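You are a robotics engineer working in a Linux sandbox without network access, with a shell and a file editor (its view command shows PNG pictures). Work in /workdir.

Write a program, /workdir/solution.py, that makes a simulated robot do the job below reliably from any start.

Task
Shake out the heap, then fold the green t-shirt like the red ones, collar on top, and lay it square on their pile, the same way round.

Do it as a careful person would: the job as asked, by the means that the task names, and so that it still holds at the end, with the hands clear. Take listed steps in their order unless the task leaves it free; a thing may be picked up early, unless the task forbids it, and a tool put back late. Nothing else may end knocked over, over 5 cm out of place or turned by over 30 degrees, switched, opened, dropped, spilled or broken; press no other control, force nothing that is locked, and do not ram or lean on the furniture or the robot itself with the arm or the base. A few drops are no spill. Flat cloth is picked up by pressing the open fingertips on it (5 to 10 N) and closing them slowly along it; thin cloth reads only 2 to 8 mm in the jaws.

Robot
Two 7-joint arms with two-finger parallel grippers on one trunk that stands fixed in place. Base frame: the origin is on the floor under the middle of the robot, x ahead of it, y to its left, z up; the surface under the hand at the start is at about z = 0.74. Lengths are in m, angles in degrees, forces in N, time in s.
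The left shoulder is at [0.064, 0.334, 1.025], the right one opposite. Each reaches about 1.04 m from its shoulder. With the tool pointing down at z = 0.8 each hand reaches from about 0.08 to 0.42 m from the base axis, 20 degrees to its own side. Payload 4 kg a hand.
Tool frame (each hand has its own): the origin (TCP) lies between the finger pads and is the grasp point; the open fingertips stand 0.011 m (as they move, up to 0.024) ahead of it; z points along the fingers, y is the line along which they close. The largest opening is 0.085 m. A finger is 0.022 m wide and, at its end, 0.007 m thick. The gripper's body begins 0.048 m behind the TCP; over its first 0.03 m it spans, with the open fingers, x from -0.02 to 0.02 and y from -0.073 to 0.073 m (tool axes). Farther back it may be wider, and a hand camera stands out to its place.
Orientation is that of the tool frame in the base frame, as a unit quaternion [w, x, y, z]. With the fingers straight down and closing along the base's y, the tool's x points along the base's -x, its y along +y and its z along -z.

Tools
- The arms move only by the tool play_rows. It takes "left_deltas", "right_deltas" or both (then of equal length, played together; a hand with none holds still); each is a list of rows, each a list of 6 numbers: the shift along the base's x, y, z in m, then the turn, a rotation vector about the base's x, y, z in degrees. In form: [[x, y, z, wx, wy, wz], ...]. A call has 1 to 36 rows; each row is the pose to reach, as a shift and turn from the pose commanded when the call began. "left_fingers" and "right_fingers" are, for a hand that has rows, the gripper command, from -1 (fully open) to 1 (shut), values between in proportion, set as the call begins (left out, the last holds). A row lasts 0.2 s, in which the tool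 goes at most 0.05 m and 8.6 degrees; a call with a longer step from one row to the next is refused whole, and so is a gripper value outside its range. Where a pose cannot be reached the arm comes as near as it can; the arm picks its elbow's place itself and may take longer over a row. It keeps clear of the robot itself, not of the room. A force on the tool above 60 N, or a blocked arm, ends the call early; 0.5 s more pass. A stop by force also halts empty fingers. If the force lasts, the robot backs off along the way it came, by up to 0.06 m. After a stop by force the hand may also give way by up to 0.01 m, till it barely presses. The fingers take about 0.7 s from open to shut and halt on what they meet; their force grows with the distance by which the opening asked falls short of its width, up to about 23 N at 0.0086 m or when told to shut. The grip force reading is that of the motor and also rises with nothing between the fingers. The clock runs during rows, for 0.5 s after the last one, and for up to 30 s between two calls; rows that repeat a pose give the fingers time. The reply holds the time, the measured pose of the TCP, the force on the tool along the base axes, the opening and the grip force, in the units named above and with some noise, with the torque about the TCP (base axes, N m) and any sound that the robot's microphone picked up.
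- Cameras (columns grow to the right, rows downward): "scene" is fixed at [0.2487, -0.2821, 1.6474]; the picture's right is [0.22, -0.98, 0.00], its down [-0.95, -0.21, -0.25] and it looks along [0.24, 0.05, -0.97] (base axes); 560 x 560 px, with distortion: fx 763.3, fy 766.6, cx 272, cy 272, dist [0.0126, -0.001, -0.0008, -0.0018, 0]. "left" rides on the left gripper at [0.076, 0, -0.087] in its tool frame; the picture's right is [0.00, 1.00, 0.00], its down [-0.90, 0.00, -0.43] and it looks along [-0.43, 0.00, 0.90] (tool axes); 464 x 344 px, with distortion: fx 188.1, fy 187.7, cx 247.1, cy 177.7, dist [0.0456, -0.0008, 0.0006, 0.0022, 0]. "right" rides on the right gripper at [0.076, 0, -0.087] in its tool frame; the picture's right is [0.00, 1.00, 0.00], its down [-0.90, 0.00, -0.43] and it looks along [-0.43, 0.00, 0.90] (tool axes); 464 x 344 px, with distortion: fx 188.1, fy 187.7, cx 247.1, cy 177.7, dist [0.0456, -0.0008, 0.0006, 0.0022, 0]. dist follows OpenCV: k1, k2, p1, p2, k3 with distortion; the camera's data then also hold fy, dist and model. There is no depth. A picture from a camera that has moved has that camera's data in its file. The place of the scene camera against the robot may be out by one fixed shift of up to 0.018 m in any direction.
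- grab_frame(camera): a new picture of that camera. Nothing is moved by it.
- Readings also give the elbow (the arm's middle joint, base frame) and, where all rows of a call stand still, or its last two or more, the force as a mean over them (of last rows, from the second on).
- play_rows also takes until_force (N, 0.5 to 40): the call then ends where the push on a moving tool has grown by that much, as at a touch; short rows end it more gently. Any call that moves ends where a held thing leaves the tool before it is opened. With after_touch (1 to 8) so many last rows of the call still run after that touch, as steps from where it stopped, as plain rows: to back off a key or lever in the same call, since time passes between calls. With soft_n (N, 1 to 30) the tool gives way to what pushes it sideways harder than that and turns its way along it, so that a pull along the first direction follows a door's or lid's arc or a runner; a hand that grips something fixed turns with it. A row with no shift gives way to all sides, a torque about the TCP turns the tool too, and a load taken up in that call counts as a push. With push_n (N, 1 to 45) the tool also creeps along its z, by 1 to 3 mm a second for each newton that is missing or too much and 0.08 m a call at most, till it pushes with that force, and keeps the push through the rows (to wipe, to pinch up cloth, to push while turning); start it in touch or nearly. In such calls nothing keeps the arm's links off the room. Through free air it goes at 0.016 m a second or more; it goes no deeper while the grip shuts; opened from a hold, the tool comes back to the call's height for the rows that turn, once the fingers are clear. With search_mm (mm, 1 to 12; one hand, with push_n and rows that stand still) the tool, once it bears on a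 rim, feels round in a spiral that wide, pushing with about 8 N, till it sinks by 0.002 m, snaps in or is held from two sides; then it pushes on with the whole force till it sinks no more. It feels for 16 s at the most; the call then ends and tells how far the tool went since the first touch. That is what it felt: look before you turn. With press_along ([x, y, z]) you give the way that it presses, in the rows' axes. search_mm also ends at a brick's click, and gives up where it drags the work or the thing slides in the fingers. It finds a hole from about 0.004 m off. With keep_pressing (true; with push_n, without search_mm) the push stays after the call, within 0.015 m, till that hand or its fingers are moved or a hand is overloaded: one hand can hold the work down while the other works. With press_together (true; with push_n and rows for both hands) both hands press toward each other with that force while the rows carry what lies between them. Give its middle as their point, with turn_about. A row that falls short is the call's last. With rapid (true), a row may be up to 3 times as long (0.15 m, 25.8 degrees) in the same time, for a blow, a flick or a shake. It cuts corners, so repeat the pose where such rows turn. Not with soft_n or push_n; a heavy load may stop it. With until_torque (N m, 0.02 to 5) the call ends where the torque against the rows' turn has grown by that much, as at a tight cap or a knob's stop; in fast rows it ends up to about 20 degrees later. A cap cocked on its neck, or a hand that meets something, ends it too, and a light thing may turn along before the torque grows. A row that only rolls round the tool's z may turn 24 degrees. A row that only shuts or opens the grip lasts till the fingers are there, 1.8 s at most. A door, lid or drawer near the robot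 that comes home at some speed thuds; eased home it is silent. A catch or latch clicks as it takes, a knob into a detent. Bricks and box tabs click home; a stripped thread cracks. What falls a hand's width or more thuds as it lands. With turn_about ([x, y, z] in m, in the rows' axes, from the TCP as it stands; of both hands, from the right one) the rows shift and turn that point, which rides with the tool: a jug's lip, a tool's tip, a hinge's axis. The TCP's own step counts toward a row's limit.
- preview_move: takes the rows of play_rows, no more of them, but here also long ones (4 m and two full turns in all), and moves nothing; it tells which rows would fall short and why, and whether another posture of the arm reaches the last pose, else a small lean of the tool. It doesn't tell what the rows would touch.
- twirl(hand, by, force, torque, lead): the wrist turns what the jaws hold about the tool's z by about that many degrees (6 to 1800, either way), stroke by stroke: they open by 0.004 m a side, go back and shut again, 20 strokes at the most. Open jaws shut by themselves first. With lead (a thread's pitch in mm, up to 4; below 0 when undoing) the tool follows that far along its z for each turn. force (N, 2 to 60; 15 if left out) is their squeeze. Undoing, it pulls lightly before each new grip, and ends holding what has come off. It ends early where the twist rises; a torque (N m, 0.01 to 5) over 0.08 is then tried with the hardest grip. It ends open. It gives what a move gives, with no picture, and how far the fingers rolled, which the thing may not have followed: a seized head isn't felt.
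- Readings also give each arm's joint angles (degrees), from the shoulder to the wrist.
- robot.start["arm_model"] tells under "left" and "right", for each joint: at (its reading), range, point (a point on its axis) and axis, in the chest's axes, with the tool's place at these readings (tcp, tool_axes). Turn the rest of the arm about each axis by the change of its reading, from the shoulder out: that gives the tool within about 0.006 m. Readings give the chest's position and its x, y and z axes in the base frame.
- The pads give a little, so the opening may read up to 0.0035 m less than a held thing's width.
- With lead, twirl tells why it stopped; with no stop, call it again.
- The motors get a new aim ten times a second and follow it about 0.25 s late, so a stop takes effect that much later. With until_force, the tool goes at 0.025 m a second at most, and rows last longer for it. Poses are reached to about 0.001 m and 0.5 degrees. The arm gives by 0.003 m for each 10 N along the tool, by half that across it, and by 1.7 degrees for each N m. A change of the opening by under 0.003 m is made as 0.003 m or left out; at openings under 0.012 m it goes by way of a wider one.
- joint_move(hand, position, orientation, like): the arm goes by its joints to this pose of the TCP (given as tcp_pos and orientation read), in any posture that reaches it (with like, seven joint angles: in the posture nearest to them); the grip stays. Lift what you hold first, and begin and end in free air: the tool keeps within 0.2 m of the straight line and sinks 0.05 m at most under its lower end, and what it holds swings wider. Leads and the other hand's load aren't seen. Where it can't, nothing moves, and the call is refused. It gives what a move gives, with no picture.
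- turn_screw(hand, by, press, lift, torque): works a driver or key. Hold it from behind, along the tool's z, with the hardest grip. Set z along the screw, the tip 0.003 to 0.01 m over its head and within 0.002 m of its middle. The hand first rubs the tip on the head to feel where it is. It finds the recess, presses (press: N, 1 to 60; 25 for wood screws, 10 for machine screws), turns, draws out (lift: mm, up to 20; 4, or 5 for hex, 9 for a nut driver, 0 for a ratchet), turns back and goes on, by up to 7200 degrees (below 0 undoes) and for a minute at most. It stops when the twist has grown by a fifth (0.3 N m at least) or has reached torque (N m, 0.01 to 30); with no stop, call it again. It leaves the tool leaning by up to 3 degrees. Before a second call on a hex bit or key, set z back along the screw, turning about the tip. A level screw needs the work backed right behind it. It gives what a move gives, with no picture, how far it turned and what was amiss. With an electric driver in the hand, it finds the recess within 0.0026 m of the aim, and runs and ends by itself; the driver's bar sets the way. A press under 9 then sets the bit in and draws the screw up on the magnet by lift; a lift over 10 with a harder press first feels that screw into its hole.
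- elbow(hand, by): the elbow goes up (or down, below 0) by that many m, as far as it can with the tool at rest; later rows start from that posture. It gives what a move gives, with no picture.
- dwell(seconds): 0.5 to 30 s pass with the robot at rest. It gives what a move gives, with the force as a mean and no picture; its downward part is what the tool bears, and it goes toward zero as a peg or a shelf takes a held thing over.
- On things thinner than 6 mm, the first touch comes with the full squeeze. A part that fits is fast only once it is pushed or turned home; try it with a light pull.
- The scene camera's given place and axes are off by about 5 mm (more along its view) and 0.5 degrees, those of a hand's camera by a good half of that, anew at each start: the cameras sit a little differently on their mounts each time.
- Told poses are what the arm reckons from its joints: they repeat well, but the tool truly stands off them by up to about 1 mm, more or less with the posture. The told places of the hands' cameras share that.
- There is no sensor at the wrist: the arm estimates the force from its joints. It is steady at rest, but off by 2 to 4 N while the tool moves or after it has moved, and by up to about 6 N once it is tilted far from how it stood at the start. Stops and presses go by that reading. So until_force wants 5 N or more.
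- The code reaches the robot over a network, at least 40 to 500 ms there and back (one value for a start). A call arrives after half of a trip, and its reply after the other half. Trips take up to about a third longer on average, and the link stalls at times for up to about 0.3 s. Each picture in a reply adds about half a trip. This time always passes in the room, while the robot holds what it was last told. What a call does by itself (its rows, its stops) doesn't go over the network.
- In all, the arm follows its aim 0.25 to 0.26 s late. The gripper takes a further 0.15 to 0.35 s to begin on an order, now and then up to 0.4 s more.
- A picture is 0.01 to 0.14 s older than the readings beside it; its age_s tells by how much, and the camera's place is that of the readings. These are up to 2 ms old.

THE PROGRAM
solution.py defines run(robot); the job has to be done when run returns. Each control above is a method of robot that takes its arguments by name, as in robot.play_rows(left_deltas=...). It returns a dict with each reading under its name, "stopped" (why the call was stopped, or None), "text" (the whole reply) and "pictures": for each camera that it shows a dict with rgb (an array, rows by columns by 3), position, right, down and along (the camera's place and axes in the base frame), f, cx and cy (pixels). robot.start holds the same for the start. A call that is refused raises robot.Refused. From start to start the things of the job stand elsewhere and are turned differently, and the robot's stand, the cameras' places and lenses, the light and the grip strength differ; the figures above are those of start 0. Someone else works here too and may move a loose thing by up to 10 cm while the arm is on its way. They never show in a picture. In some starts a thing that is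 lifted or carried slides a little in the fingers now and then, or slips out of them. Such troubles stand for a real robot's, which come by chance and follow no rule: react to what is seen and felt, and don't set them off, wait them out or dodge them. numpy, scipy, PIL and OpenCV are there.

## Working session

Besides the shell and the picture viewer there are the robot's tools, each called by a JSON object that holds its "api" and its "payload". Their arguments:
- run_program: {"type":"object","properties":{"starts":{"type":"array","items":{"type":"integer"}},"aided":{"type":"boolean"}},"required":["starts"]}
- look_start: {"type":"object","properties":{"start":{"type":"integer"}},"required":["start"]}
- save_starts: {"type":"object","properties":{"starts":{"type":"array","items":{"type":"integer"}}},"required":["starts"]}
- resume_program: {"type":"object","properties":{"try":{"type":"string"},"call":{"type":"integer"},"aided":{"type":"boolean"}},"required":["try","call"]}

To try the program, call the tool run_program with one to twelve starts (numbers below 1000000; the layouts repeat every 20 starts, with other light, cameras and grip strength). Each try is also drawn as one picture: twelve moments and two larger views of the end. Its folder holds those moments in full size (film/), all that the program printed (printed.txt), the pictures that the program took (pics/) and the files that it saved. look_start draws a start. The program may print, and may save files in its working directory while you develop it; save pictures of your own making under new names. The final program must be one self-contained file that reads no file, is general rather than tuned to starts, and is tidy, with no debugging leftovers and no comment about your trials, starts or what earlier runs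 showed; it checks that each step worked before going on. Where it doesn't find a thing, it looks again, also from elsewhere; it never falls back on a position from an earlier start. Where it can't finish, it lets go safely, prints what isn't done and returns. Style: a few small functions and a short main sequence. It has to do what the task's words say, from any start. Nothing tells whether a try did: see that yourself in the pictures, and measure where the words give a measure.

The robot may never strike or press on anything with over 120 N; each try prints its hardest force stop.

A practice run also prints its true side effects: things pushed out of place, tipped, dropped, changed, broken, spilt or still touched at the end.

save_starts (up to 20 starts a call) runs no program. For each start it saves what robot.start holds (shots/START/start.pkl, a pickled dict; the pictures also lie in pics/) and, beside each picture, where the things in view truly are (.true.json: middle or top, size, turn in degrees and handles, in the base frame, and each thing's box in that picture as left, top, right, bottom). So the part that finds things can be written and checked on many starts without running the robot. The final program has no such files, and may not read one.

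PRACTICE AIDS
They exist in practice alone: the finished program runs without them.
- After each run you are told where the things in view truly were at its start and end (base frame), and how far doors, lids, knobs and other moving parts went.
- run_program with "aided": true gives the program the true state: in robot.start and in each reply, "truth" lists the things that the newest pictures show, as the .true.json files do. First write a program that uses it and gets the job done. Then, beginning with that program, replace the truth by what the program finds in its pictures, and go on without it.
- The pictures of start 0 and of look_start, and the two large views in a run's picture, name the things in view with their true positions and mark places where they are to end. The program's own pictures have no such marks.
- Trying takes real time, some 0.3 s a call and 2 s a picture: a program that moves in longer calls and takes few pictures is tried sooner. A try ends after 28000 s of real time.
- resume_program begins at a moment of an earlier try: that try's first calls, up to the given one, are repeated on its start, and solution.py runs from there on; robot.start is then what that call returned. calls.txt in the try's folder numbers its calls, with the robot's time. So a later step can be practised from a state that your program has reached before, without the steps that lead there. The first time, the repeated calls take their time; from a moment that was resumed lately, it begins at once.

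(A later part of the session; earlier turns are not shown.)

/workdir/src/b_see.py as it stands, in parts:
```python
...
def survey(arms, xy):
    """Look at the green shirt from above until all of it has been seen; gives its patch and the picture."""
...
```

{"api": "run_program", "payload": {"starts": [140,141,143,144,145,149,150,151,153,155,156,158], "aided": true}}

```text
start 140: the program ran to its end; ended at 245 s after 98 calls; force stops 0; side effects: none; picture: runs/033_start140/film.png
truly, at the start (base frame, m): green t-shirt middle [0.491, -0.403, 0.77], its own corners (two of the hem, then the upper outer ends) [[0.562, -0.395, 0.742], [0.507, -0.401, 0.741], [0.455, -0.301, 0.741], [0.551, -0.478, 0.741]], the middle of its top edge [0.405, -0.376, 0.744], 20% lying open; folded red t-shirt middle [0.497, -0.013, 0.771], turned -83.0 degrees; folded red t-shirt middle [0.509, -0.004, 0.75], turned -86.0 degrees; address label middle [0.408, 0.26, 0.815], turned -90.0 degrees
truly, at the end (base frame, m): green t-shirt middle [0.484, -0.017, 0.797], its own corners (two of the hem, then the upper outer ends) [[0.559, 0.048, 0.785], [0.546, -0.035, 0.793], [0.546, -0.015, 0.787], [0.518, 0.012, 0.796]], the middle of its top edge [0.604, -0.005, 0.783], 30% lying open; folded red t-shirt middle [0.497, -0.013, 0.771], turned -83.0 degrees; folded red t-shirt middle [0.509, -0.004, 0.75], turned -86.0 degrees; address label middle [0.408, 0.26, 0.815], turned -90.0 degrees
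truly, parts that move: red mailer right inner wall turns from 90 (shut) to 0 (open) degrees: 0 at the start, 0 to 0 on the way, 0 at the end; red mailer right wall top turns from 90 (shut) to 0 (open) degrees: 0 at the start, 0 to 0 on the way, 0 at the end; red mailer right outer wall turns from 90 (shut) to 0 (open) degrees: -0 at the start, -0 to -0 on the way, -0 at the end; red mailer right back ear turns from 90 (shut) to 0 (open) degrees: 0 at the start, 0 to 0 on the way, 0 at the end; red mailer right lid wing turns from 90 (shut) to 0 (open) degrees: 0 at the start, 0 to 0 on the way, 0 at the end

start 141: the program ran to its end; ended at 154 s after 56 calls; force stops 0; side effects: none; picture: runs/033_start141/film.png
truly, at the start (base frame, m): green t-shirt middle [0.491, -0.403, 0.77], its own corners (two of the hem, then the upper outer ends) [[0.562, -0.395, 0.742], [0.507, -0.401, 0.741], [0.455, -0.301, 0.741], [0.551, -0.478, 0.741]], the middle of its top edge [0.405, -0.376, 0.744], 20% lying open; folded red t-shirt middle [0.429, 0.011, 0.771], turned -70.0 degrees; folded red t-shirt middle [0.437, 0.021, 0.75], turned -73.0 degrees; address label middle [0.408, 0.26, 0.815], turned -90.0 degrees; label feeder middle [0.451, 0.26, 0.777], turned -90.0 degrees
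truly, at the end (base frame, m): green t-shirt middle [0.547, -0.392, 0.745], its own corners (two of the hem, then the upper outer ends) [[0.317, -0.295, 0.742], [0.353, -0.562, 0.744], [0.689, -0.577, 0.752], [0.636, -0.37, 0.741]], the middle of its top edge [0.733, -0.327, 0.742], 76% lying open; address label middle [0.408, 0.26, 0.815], turned -90.0 degrees; label feeder middle [0.451, 0.26, 0.777], turned -90.0 degrees; red mailer right inner wall middle [0.361, 0.398, 0.741], turned to 0.0 degrees (shut 90.0, open 0.0); folded red t-shirt middle [0.429, 0.011, 0.771], turned -70.0 degrees
truly, parts that move: red mailer right inner wall turns from 90 (shut) to 0 (open) degrees: 0 at the start, 0 to 0 on the way, 0 at the end; red mailer right wall top turns from 90 (shut) to 0 (open) degrees: 0 at the start, 0 to 0 on the way, 0 at the end; red mailer right outer wall turns from 90 (shut) to 0 (open) degrees: -0 at the start, -0 to -0 on the way, -0 at the end; red mailer right back ear turns from 90 (shut) to 0 (open) degrees: 0 at the start, 0 to 0 on the way, 0 at the end; red mailer right lid wing turns from 90 (shut) to 0 (open) degrees: 0 at the start, 0 to 0 on the way, 0 at the end

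start 143: the program ran to its end; ended at 236 s after 95 calls; force stops 0; side effects: none; picture: runs/033_start143/film.png
truly, at the start (base frame, m): green t-shirt middle [0.491, -0.303, 0.77], its own corners (two of the hem, then the upper outer ends) [[0.562, -0.295, 0.742], [0.507, -0.301, 0.741], [0.455, -0.201, 0.741], [0.551, -0.378, 0.741]], the middle of its top edge [0.405, -0.276, 0.744], 20% lying open; folded red t-shirt middle [0.46, 0.074, 0.771], turned -97.0 degrees; folded red t-shirt middle [0.47, 0.071, 0.75], turned -99.0 degrees
truly, at the end (base frame, m): green t-shirt middle [0.446, 0.079, 0.798], its own corners (two of the hem, then the upper outer ends) [[0.527, 0.12, 0.792], [0.496, 0.049, 0.789], [0.497, 0.057, 0.782], [0.484, 0.07, 0.789]], the middle of its top edge [0.564, 0.069, 0.783], 30% lying open; folded red t-shirt middle [0.46, 0.074, 0.771], turned -97.0 degrees; folded red t-shirt middle [0.47, 0.071, 0.75], turned -99.0 degrees
truly, parts that move: red mailer right inner wall turns from 90 (shut) to 0 (open) degrees: 0 at the start, 0 to 0 on the way, 0 at the end; red mailer right wall top turns from 90 (shut) to 0 (open) degrees: 0 at the start, 0 to 0 on the way, 0 at the end; red mailer right outer wall turns from 90 (shut) to 0 (open) degrees: -0 at the start, -0 to -0 on the way, -0 at the end; red mailer right back ear turns from 90 (shut) to 0 (open) degrees: 0 at the start, 0 to 0 on the way, 0 at the end; red mailer right front ear turns from 90 (shut) to 0 (open) degrees: -0 at the start, -0 to -0 on the way, -0 at the end

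start 144: the program ran to its end; ended at 126 s after 49 calls; force stops 0; side effects: none; picture: runs/033_start144/film.png
truly, at the start (base frame, m): green t-shirt middle [0.609, -0.427, 0.77], its own corners (two of the hem, then the upper outer ends) [[0.539, -0.435, 0.742], [0.594, -0.429, 0.741], [0.645, -0.529, 0.741], [0.549, -0.352, 0.741]], the middle of its top edge [0.695, -0.454, 0.744], 20% lying open; folded red t-shirt middle [0.58, -0.047, 0.771], turned -62.0 degrees; folded red t-shirt middle [0.586, -0.043, 0.75], turned -64.0 degrees; address label middle [0.508, 0.21, 0.815], turned -90.0 degrees; label feeder middle [0.551, 0.21, 0.777], turned -90.0 degrees
truly, at the end (base frame, m): green t-shirt middle [0.548, -0.396, 0.746], its own corners (two of the hem, then the upper outer ends) [[0.329, -0.279, 0.742], [0.353, -0.571, 0.747], [0.661, -0.535, 0.741], [0.635, -0.372, 0.741]], the middle of its top edge [0.734, -0.337, 0.744], 77% lying open; address label middle [0.508, 0.21, 0.815], turned -90.0 degrees; label feeder middle [0.551, 0.21, 0.777], turned -90.0 degrees; red mailer right inner wall middle [0.461, 0.349, 0.741], turned to 0.0 degrees (shut 90.0, open 0.0)
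truly, parts that move: red mailer right inner wall turns from 90 (shut) to 0 (open) degrees: 0 at the start, 0 to 0 on the way, 0 at the end; red mailer right wall top turns from 90 (shut) to 0 (open) degrees: 0 at the start, 0 to 0 on the way, 0 at the end; red mailer right outer wall turns from 90 (shut) to 0 (open) degrees: -0 at the start, -0 to -0 on the way, -0 at the end; red mailer right front ear turns from 90 (shut) to 0 (open) degrees: -0 at the start, -0 to -0 on the way, -0 at the end; red mailer right back ear turns from 90 (shut) to 0 (open) degrees: 0 at the start, 0 to 0 on the way, 0 at the end; red mailer right lid wing turns from 90 (shut) to 0 (open) degrees: 0 at the start, 0 to 0 on the way, 0 at the end

start 145: the program ran to its end; ended at 141 s after 52 calls; force stops 0; side effects: none; picture: runs/033_start145/film.png
truly, at the start (base frame, m): green t-shirt middle [0.559, -0.277, 0.77], its own corners (two of the hem, then the upper outer ends) [[0.488, -0.285, 0.742], [0.543, -0.279, 0.741], [0.595, -0.379, 0.741], [0.499, -0.202, 0.741]], the middle of its top edge [0.645, -0.304, 0.744], 20% lying open; folded red t-shirt middle [0.485, 0.101, 0.771], turned -75.0 degrees; folded red t-shirt middle [0.495, 0.113, 0.75], turned -78.0 degrees
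truly, at the end (base frame, m): green t-shirt middle [0.55, -0.403, 0.746], its own corners (two of the hem, then the upper outer ends) [[0.337, -0.297, 0.748], [0.352, -0.57, 0.749], [0.661, -0.539, 0.741], [0.641, -0.379, 0.741]], the middle of its top edge [0.738, -0.348, 0.744], 76% lying open; label feeder middle [0.501, 0.36, 0.777], turned -90.0 degrees; folded red t-shirt middle [0.485, 0.101, 0.771], turned -75.0 degrees; folded red t-shirt middle [0.495, 0.113, 0.75], turned -78.0 degrees
truly, parts that move: red mailer right inner wall turns from 90 (shut) to 0 (open) degrees: 0 at the start, 0 to 0 on the way, 0 at the end; red mailer right wall top turns from 90 (shut) to 0 (open) degrees: 0 at the start, 0 to 0 on the way, 0 at the end

start 149: the program ran to its end; ended at 152 s after 63 calls; force stops 0; side effects: none; picture: runs/033_start149/film.png
truly, at the start (base frame, m): green t-shirt middle [0.509, -0.377, 0.77], its own corners (two of the hem, then the upper outer ends) [[0.438, -0.385, 0.742], [0.493, -0.379, 0.741], [0.545, -0.479, 0.741], [0.449, -0.302, 0.741]], the middle of its top edge [0.595, -0.404, 0.744], 20% lying open; folded red t-shirt middle [0.377, -0.014, 0.771], turned -66.0 degrees; folded red t-shirt middle [0.385, -0.008, 0.75], turned -68.0 degrees
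truly, at the end (base frame, m): green t-shirt middle [0.548, -0.396, 0.745], its own corners (two of the hem, then the upper outer ends) [[0.316, -0.275, 0.742], [0.367, -0.576, 0.742], [0.707, -0.59, 0.75], [0.636, -0.372, 0.741]], the middle of its top edge [0.735, -0.328, 0.742], 78% lying open; address label middle [0.408, 0.26, 0.815], turned -90.0 degrees; label feeder middle [0.451, 0.26, 0.777], turned -90.0 degrees; red mailer right inner wall middle [0.361, 0.398, 0.741], turned to 0.0 degrees (shut 90.0, open 0.0); red mailer right wall top middle [0.361, 0.43, 0.741], turned to 0.0 degrees (shut 90.0, open 0.0)
truly, parts that move: red mailer right inner wall turns from 90 (shut) to 0 (open) degrees: 0 at the start, 0 to 0 on the way, 0 at the end; red mailer right wall top turns from 90 (shut) to 0 (open) degrees: 0 at the start, 0 to 0 on the way, 0 at the end; red mailer right outer wall turns from 90 (shut) to 0 (open) degrees: -0 at the start, -0 to -0 on the way, -0 at the end; red mailer right back ear turns from 90 (shut) to 0 (open) degrees: 0 at the start, 0 to 0 on the way, 0 at the end; red mailer right lid wing turns from 90 (shut) to 0 (open) degrees: 0 at the start, 0 to 0 on the way, 0 at the end

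start 150: the program ran to its end; ended at 119 s after 49 calls; force stops 0; side effects: none; picture: runs/033_start150/film.png
truly, at the start (base frame, m): green t-shirt middle [0.509, -0.377, 0.77], its own corners (two of the hem, then the upper outer ends) [[0.438, -0.385, 0.742], [0.493, -0.379, 0.741], [0.545, -0.479, 0.741], [0.449, -0.302, 0.741]], the middle of its top edge [0.595, -0.404, 0.744], 20% lying open; folded red t-shirt middle [0.465, -0.105, 0.771], turned -99.0 degrees; folded red t-shirt middle [0.475, -0.108, 0.75], turned -102.0 degrees; address label middle [0.408, 0.26, 0.815], turned -90.0 degrees; label feeder middle [0.451, 0.26, 0.777], turned -90.0 degrees
truly, at the end (base frame, m): green t-shirt middle [0.543, -0.39, 0.747], its own corners (two of the hem, then the upper outer ends) [[0.337, -0.29, 0.743], [0.355, -0.546, 0.747], [0.663, -0.54, 0.741], [0.637, -0.36, 0.741]], the middle of its top edge [0.727, -0.327, 0.742], 73% lying open; address label middle [0.408, 0.26, 0.815], turned -90.0 degrees; label feeder middle [0.451, 0.26, 0.777], turned -90.0 degrees; red mailer right inner wall middle [0.361, 0.398, 0.741], turned to 0.0 degrees (shut 90.0, open 0.0)
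truly, parts that move: red mailer right inner wall turns from 90 (shut) to 0 (open) degrees: 0 at the start, 0 to 0 on the way, 0 at the end; red mailer right wall top turns from 90 (shut) to 0 (open) degrees: 0 at the start, 0 to 0 on the way, 0 at the end; red mailer right outer wall turns from 90 (shut) to 0 (open) degrees: -0 at the start, -0 to -0 on the way, -0 at the end; red mailer right back ear turns from 90 (shut) to 0 (open) degrees: 0 at the start, 0 to 0 on the way, 0 at the end; red mailer right lid wing turns from 90 (shut) to 0 (open) degrees: 0 at the start, 0 to 0 on the way, 0 at the end; red mailer right front ear turns from 90 (shut) to 0 (open) degrees: -0 at the start, -0 to -0 on the way, -0 at the end

start 151: the program ran to its end; ended at 176 s after 77 calls; force stops 0; side effects: none; picture: runs/033_start151/film.png
truly, at the start (base frame, m): green t-shirt middle [0.491, -0.403, 0.77], its own corners (two of the hem, then the upper outer ends) [[0.562, -0.395, 0.742], [0.507, -0.401, 0.741], [0.455, -0.301, 0.741], [0.551, -0.478, 0.741]], the middle of its top edge [0.405, -0.376, 0.744], 20% lying open; folded red t-shirt middle [0.419, -0.084, 0.771], turned -69.0 degrees; folded red t-shirt middle [0.427, -0.076, 0.75], turned -72.0 degrees; address label middle [0.408, 0.26, 0.815], turned -90.0 degrees; label feeder middle [0.451, 0.26, 0.777], turned -90.0 degrees
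truly, at the end (base frame, m): green t-shirt middle [0.406, -0.08, 0.798], its own corners (two of the hem, then the upper outer ends) [[0.462, 0.015, 0.785], [0.469, -0.078, 0.803], [0.462, -0.056, 0.788], [0.427, -0.051, 0.793]], the middle of its top edge [0.516, -0.032, 0.783], 30% lying open; folded red t-shirt middle [0.419, -0.084, 0.771], turned -69.0 degrees; folded red t-shirt middle [0.427, -0.076, 0.75], turned -72.0 degrees
truly, parts that move: red mailer right inner wall turns from 90 (shut) to 0 (open) degrees: 0 at the start, 0 to 0 on the way, 0 at the end; red mailer right wall top turns from 90 (shut) to 0 (open) degrees: 0 at the start, 0 to 0 on the way, 0 at the end; red mailer right outer wall turns from 90 (shut) to 0 (open) degrees: -0 at the start, -0 to -0 on the way, -0 at the end; red mailer right back ear turns from 90 (shut) to 0 (open) degrees: 0 at the start, 0 to 0 on the way, 0 at the end; red mailer right lid wing turns from 90 (shut) to 0 (open) degrees: 0 at the start, 0 to 0 on the way, 0 at the end

start 153: the program ran to its end; ended at 132 s after 51 calls; force stops 0; side effects: none; picture: runs/033_start153/film.png
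truly, at the start (base frame, m): green t-shirt middle [0.509, -0.327, 0.77], its own corners (two of the hem, then the upper outer ends) [[0.438, -0.335, 0.742], [0.493, -0.329, 0.741], [0.545, -0.429, 0.741], [0.449, -0.252, 0.741]], the middle of its top edge [0.595, -0.354, 0.744], 20% lying open; folded red t-shirt middle [0.406, 0.107, 0.771], turned -79.0 degrees; folded red t-shirt middle [0.416, 0.119, 0.75], turned -82.0 degrees
truly, at the end (base frame, m): green t-shirt middle [0.544, -0.399, 0.747], its own corners (two of the hem, then the upper outer ends) [[0.336, -0.301, 0.741], [0.365, -0.562, 0.741], [0.655, -0.545, 0.741], [0.641, -0.356, 0.741]], the middle of its top edge [0.731, -0.343, 0.744], 73% lying open; address label middle [0.408, 0.31, 0.815], turned -90.0 degrees; label feeder middle [0.451, 0.31, 0.777], turned -90.0 degrees; folded red t-shirt middle [0.406, 0.107, 0.771], turned -79.0 degrees; folded red t-shirt middle [0.416, 0.119, 0.75], turned -82.0 degrees

start 155: the program ran to its end; ended at 132 s after 53 calls; force stops 0; side effects: none; picture: runs/033_start155/film.png
truly, at the start (base frame, m): green t-shirt middle [0.492, -0.402, 0.77], its own corners (two of the hem, then the upper outer ends) [[0.562, -0.394, 0.742], [0.507, -0.401, 0.741], [0.455, -0.301, 0.741], [0.551, -0.478, 0.741]], the middle of its top edge [0.405, -0.376, 0.744], 20% lying open; folded red t-shirt middle [0.388, -0.062, 0.771], turned -98.0 degrees; folded red t-shirt middle [0.398, -0.065, 0.75], turned -101.0 degrees; shirt basket middle [0.78, 0.021, 0.782], turned -100.0 degrees; address label middle [0.408, 0.26, 0.815], turned -90.0 degrees; label feeder middle [0.451, 0.26, 0.777], turned -90.0 degrees
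truly, at the end (base frame, m): green t-shirt middle [0.539, -0.402, 0.747], its own corners (two of the hem, then the upper outer ends) [[0.338, -0.287, 0.742], [0.36, -0.553, 0.742], [0.647, -0.539, 0.741], [0.637, -0.352, 0.741]], the middle of its top edge [0.726, -0.345, 0.742], 72% lying open; address label middle [0.408, 0.26, 0.815], turned -90.0 degrees; label feeder middle [0.451, 0.26, 0.777], turned -90.0 degrees; red mailer right inner wall middle [0.361, 0.398, 0.741], turned to 0.0 degrees (shut 90.0, open 0.0); red mailer right wall top middle [0.361, 0.43, 0.741], turned to 0.0 degrees (shut 90.0, open 0.0)
truly, parts that move: red mailer right inner wall turns from 90 (shut) to 0 (open) degrees: 0 at the start, 0 to 0 on the way, 0 at the end; red mailer right wall top turns from 90 (shut) to 0 (open) degrees: 0 at the start, 0 to 0 on the way, 0 at the end; red mailer right outer wall turns from 90 (shut) to 0 (open) degrees: -0 at the start, -0 to -0 on the way, -0 at the end; red mailer right back ear turns from 90 (shut) to 0 (open) degrees: 0 at the start, 0 to 0 on the way, 0 at the end; red mailer right lid wing turns from 90 (shut) to 0 (open) degrees: 0 at the start, 0 to 0 on the way, 0 at the end; red mailer right front ear turns from 90 (shut) to 0 (open) degrees: -0 at the start, -0 to -0 on the way, -0 at the end

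start 156: the program ran to its end; ended at 218 s after 92 calls; force stops 0; side effects: none; picture: runs/033_start156/film.png
truly, at the start (base frame, m): green t-shirt middle [0.542, -0.452, 0.77], its own corners (two of the hem, then the upper outer ends) [[0.612, -0.444, 0.742], [0.557, -0.451, 0.741], [0.505, -0.351, 0.741], [0.601, -0.528, 0.741]], the middle of its top edge [0.455, -0.426, 0.744], 20% lying open; folded red t-shirt middle [0.513, -0.075, 0.771], turned -71.0 degrees; folded red t-shirt middle [0.521, -0.065, 0.75], turned -74.0 degrees; address label middle [0.458, 0.21, 0.815], turned -90.0 degrees; label feeder middle [0.501, 0.21, 0.777], turned -90.0 degrees
truly, at the end (base frame, m): green t-shirt middle [0.501, -0.081, 0.797], its own corners (two of the hem, then the upper outer ends) [[0.553, -0.009, 0.785], [0.561, -0.085, 0.793], [0.562, -0.074, 0.783], [0.546, -0.059, 0.784]], the middle of its top edge [0.615, -0.041, 0.783], 30% lying open; folded red t-shirt middle [0.513, -0.075, 0.771], turned -71.0 degrees; address label middle [0.458, 0.21, 0.815], turned -90.0 degrees; folded red t-shirt middle [0.521, -0.065, 0.75], turned -74.0 degrees
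truly, parts that move: red mailer right inner wall turns from 90 (shut) to 0 (open) degrees: 0 at the start, 0 to 0 on the way, 0 at the end; red mailer right wall top turns from 90 (shut) to 0 (open) degrees: 0 at the start, 0 to 0 on the way, 0 at the end; red mailer right outer wall turns from 90 (shut) to 0 (open) degrees: -0 at the start, -0 to -0 on the way, -0 at the end; red mailer right back ear turns from 90 (shut) to 0 (open) degrees: 0 at the start, 0 to 0 on the way, 0 at the end; red mailer right front ear turns from 90 (shut) to 0 (open) degrees: -0 at the start, -0 to -0 on the way, -0 at the end; red mailer right lid wing turns from 90 (shut) to 0 (open) degrees: 0 at the start, 0 to 0 on the way, 0 at the end; red mailer back wall turns from 90 (shut) to 0 (open) degrees: -0 at the start, -0 to -0 on the way, -0 at the end; red mailer front wall turns from 90 (shut) to 0 (open) degrees: 0 at the start, 0 to 0 on the way, 0 at the end

start 158: the program ran to its end; ended at 231 s after 92 calls; force stops 0; side effects: none; picture: runs/033_start158/film.png
truly, at the start (base frame, m): green t-shirt middle [0.509, -0.377, 0.77], its own corners (two of the hem, then the upper outer ends) [[0.438, -0.385, 0.742], [0.493, -0.379, 0.741], [0.545, -0.479, 0.741], [0.449, -0.302, 0.741]], the middle of its top edge [0.595, -0.404, 0.744], 20% lying open; folded red t-shirt middle [0.43, -0.078, 0.771], turned -60.0 degrees; folded red t-shirt middle [0.436, -0.073, 0.75], turned -62.0 degrees; address label middle [0.408, 0.26, 0.815], turned -90.0 degrees; label feeder middle [0.451, 0.26, 0.777], turned -90.0 degrees
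truly, at the end (base frame, m): green t-shirt middle [0.421, -0.084, 0.798], its own corners (two of the hem, then the upper outer ends) [[0.46, 0.028, 0.79], [0.482, -0.08, 0.792], [0.474, -0.074, 0.787], [0.444, -0.057, 0.787]], the middle of its top edge [0.523, -0.029, 0.783], 29% lying open; folded red t-shirt middle [0.43, -0.078, 0.771], turned -60.0 degrees; folded red t-shirt middle [0.436, -0.073, 0.75], turned -62.0 degrees
truly, parts that move: red mailer right inner wall turns from 90 (shut) to 0 (open) degrees: 0 at the start, 0 to 0 on the way, 0 at the end; red mailer right wall top turns from 90 (shut) to 0 (open) degrees: 0 at the start, 0 to 0 on the way, 0 at the end; red mailer right outer wall turns from 90 (shut) to 0 (open) degrees: -0 at the start, -0 to -0 on the way, -0 at the end; red mailer right back ear turns from 90 (shut) to 0 (open) degrees: 0 at the start, 0 to 0 on the way, 0 at the end; red mailer right lid wing turns from 90 (shut) to 0 (open) degrees: 0 at the start, 0 to 0 on the way, 0 at the end
```

```bash
cd /workdir; for d in runs/033_start*; do echo "== ${d#*start}"; grep -E "^(side|MISHAP|result|neat|  G|  move|  lower)" $d/log.txt | cut -c1-150; grep -E "^(up|carry)" $d/log.txt | grep -oE "gap [0-9.]+" | cut -c7- | paste -sd' '; done; python - <<'E'
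import glob,cv2,numpy as np
ims=[]
for d in sorted(glob.glob('runs/033_start*')):
    L=open(d+'/log.txt').read().splitlines(); k=[i for i,l in enumerate(L) if l.startswith('side1')][0]
    V=[l.split()[1] for l in L[:k] if l.startswith('view')]; last=V[-1]
    j=[i for i,l in enumerate(L) if l.startswith('fit')][-1]; flat=[l.split()[1] for l in L[:j] if l.startswith('view')][-1]
    for f in (flat,last):
        m=cv2.resize(cv2.imread(d+'/'+f)[150:420,260:540],(266,256)); cv2.putText(m,d[-3:],(3,14),0,0.5,(255,0,0),1); ims.append(m)
cv2.imwrite('/tmp/a.png',np.vstack([np.hstack(ims[i:i+6]) for i in range(0,24,6)]))
E
```

```text
== 140
side1 [[93, 94, 94, 96, 98, 100, 100, 102, 118], [188, 203, 204, 178, 157, 156, 156, 156, 155]] m 0.49
side2 [178, 182, 180, 180, 181, 185, 185, 187, 202] slope -4.2 print 11
  G hem [[67, 52, 4], [43, -28, 13]] slv [[46, -8, 7], [21, 23, 15]] neck [106, -4, 1] top 39 open 0.29 cor [[-98, 94, 15], [-102, -101, 18], [105, -9
  G hem [[67, 53, 3], [45, -28, 11]] slv [[47, -8, 5], [22, 22, 14]] neck [106, -4, 1] top 38 open 0.3 cor [[-107, 90, 25], [-108, -103, 8], [106, -99
result [-0.  7.  6.  6.]
neat size 13 off 11 loose 8
0027 0040 0036 0044 0063 0067 0063 0067 0067 0067
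== 141
side1 [[85, 86, 87, 87, 88, 89, 92, 106, 129], [194, 247, 232, 209, 161, 159, 158, 156, 153]] m 0.56
MISHAP end the first side is not folded under
0031 0031
== 143
side1 [[98, 97, 96, 94, 94, 93, 93, 93, 114], [189, 206, 204, 166, 157, 157, 157, 157, 155]] m 0.48
side2 [184, 183, 181, 181, 181, 181, 180, 180, 194] slope -2.6 print 8
  G hem [[61, 47, 12], [39, -26, 8]] slv [[39, -19, 1], [24, -7, 7]] neck [105, 1, 1] top 38 open 0.28 cor [[-104, -97, 25], [99, -96, 9], [89, 96, 16
  G hem [[63, 47, 10], [40, -27, 7]] slv [[40, -19, 0], [26, -7, 7]] neck [106, 1, 1] top 39 open 0.3 cor [[-108, -96, 18], [99, -98, 6], [92, 97, 10]
result [ 5.  3.  4. 12.]
neat size 14 off 8 loose 8
0024 0032 0032 0027 0065 0065 0059 0065 0065 0065
== 144
side1 [[98, 98, 98, 100, 102, 104, 106, 119, 147], [188, 207, 216, 205, 157, 157, 156, 155, 154]] m 0.51
MISHAP end the first side is not folded under
0035 0045
== 145
side1 [[105, 105, 103, 102, 104, 104, 103, 105, 135], [187, 201, 210, 197, 158, 157, 157, 157, 155]] m 0.51
MISHAP end the first side is not folded under
0044 0032
== 149
side1 [[91, 94, 98, 98, 101, 102, 106, 134, 154], [194, 253, 237, 210, 161, 158, 156, 154, 152]] m 0.62
MISHAP end the first side is not folded under
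0032 0036
== 150
side1 [[84, 88, 88, 87, 86, 88, 94, 123, 137], [195, 213, 226, 207, 160, 158, 157, 155, 154]] m 0.54
MISHAP end the first side is not folded under
0037 0037
== 151
side1 [[89, 90, 89, 90, 91, 91, 90, 90, 112], [185, 201, 213, 181, 157, 157, 158, 157, 155]] m 0.47
side2 [181, 180, 177, 175, 175, 174, 173, 174, 190] slope -2.4 print 0
  G hem [[72, 76, 4], [44, -14, 22]] slv [[46, 9, 8], [16, 26, 11]] neck [106, 12, 1] top 41 open 0.28 cor [[-101, 88, 22], [-97, -94, 14], [103, -90,
  G hem [[73, 76, 3], [47, -14, 21]] slv [[48, 9, 6], [17, 26, 11]] neck [107, 12, 1] top 42 open 0.3 cor [[-107, 91, 17], [-104, -94, 18], [103, -92,
result [-0. -2.  7. 14.]
neat size 12 off 2 loose 8
0036 0040 0036 0032 0064 0060 0064 0060 0064 0060
== 153
side1 [[91, 91, 90, 89, 91, 90, 90, 104, 126], [191, 210, 222, 208, 159, 157, 157, 156, 155]] m 0.53
MISHAP end the first side is not folded under
0037 0040
== 155
  move ['left', 'right'] speed 1.0 miss 0.013 None [[61.6, 31.6, 12.5, 50.0, -10.3, 64.1, 14.9], [-29.5, 23.9, 25.4, 50.6, -11.4, 100.6, -18.3]] 
side1 [[87, 86, 84, 82, 82, 83, 91, 122, 135], [186, 199, 206, 182, 159, 157, 157, 154, 153]] m 0.47
MISHAP end the first side is not folded under
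0032 0035
== 156
side1 [[83, 84, 83, 84, 86, 85, 85, 82, 93], [190, 208, 204, 181, 157, 157, 157, 156, 154]] m 0.48
side2 [174, 175, 174, 171, 170, 169, 166, 173, 178] slope -1.8 print 3
  G hem [[57, 47, 4], [39, -26, 13]] slv [[47, -16, 3], [36, 4, 3]] neck [108, -2, 1] top 38 open 0.29 cor [[-99, 86, 3], [-100, -93, 25], [98, -93, 7
  G hem [[60, 49, 3], [42, -26, 11]] slv [[47, -16, 1], [36, 4, 2]] neck [108, -2, 1] top 38 open 0.3 cor [[-113, 81, 16], [-109, -91, 18], [104, -89,
result [ 2.  8.  6. 10.]
neat size 17 off 4 loose 9
0024 0038 0038 0038 0063 0063 0063 0063 0063 0066
== 158
side1 [[81, 83, 84, 89, 91, 93, 98, 101, 111], [186, 214, 238, 211, 160, 158, 157, 155, 153]] m 0.52
side2 [173, 176, 175, 175, 178, 180, 185, 191, 206] slope -5.3 print 6
  G hem [[74, 79, 11], [37, -25, 11]] slv [[36, -16, 7], [18, 14, 5]] neck [100, 0, 1] top 40 open 0.27 cor [[-100, 92, 8], [-100, -92, 20], [98, -89,
  G hem [[75, 79, 8], [40, -25, 10]] slv [[36, -16, 5], [18, 14, 5]] neck [101, -2, 1] top 42 open 0.29 cor [[-106, 88, 14], [-107, -91, 16], [98, -91
result [-1.  5.  3.  4.]
neat size 9 off 8 loose 8
0043 0032 0028 0036 0064 0069 0064 0069 0064 0069
```

View /tmp/a.png

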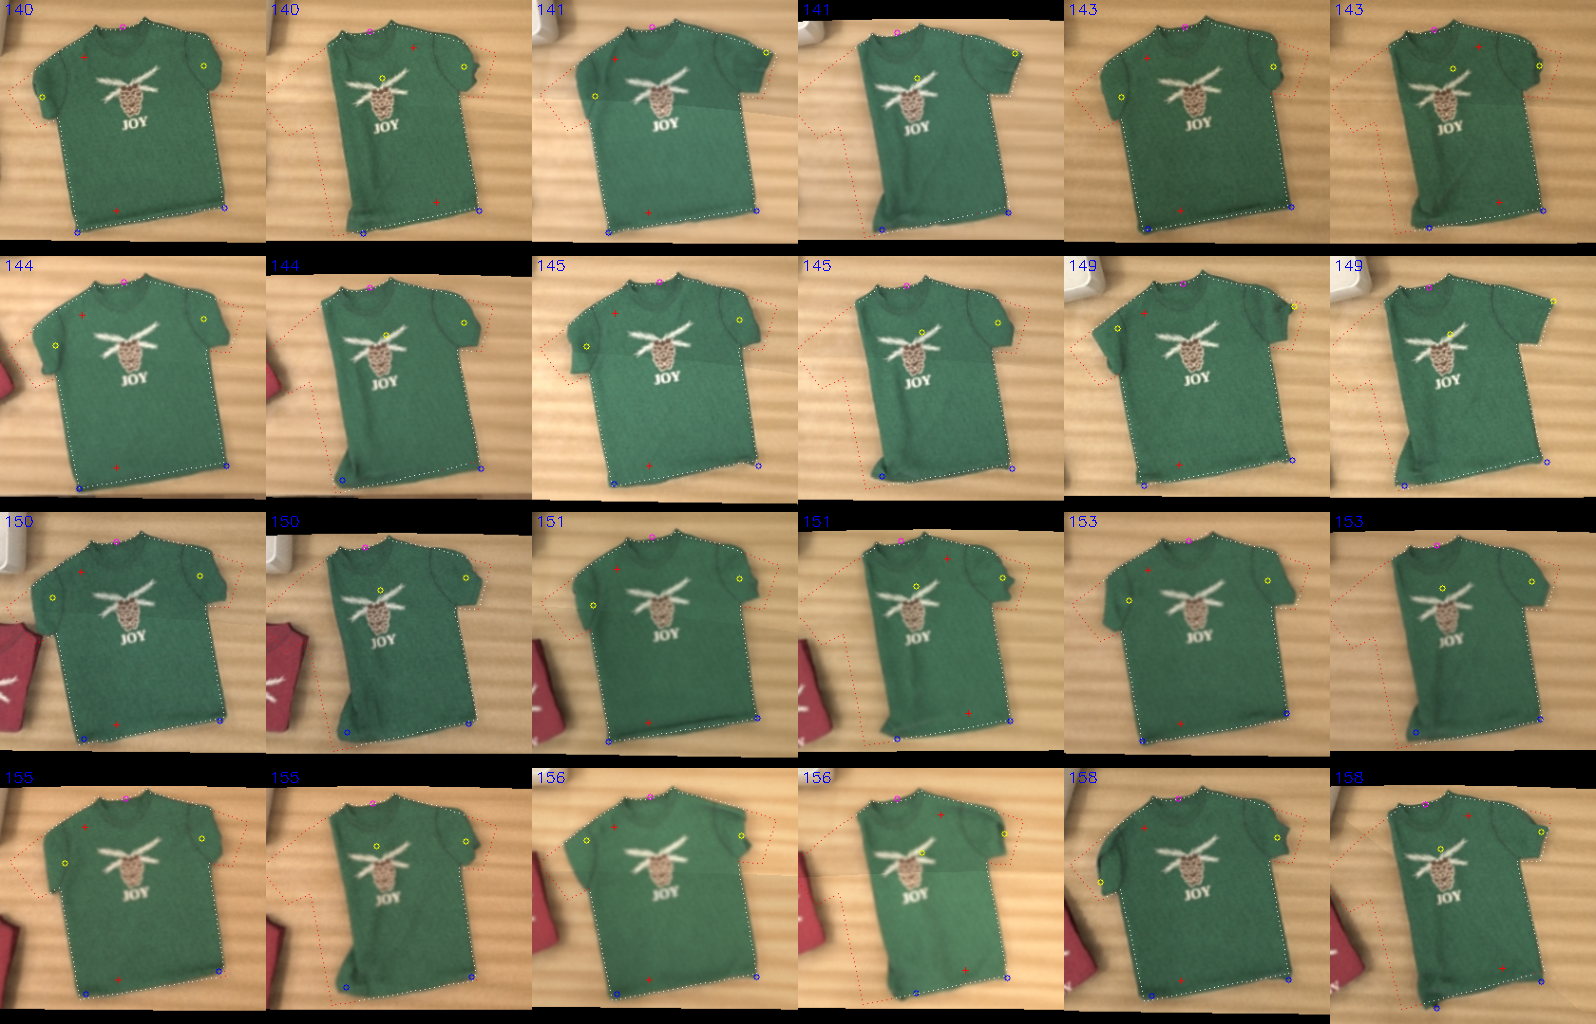

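```bash
cd /workdir; python - <<'E'
import glob,cv2,numpy as np
ims=[]
for n in (140,143,151,156,158):
    d='runs/033_start%d'%n
    V=sorted(glob.glob(d+'/v*survey.png'))
    a=cv2.resize(cv2.imread(V[-1])[150:420,250:520],(320,320))
    f=sorted(glob.glob(d+'/pics/*_left.png'))[-1]; b=cv2.resize(cv2.imread(f)[20:190,160:330],(320,320),interpolation=cv2.INTER_CUBIC)
    ims.append(np.vstack([a,b]))
cv2.imwrite('/tmp/a.png',np.hstack(ims))
E
ls runs/033_start140/film | head -20
```

```text
00_0s.png
01_19s.png
02_41s.png
03_59s.png
04_78s.png
05_96s.png
06_106s.png
07_128s.png
08_154s.png
09_185s.png
10_220s.png
11_245s.png
```

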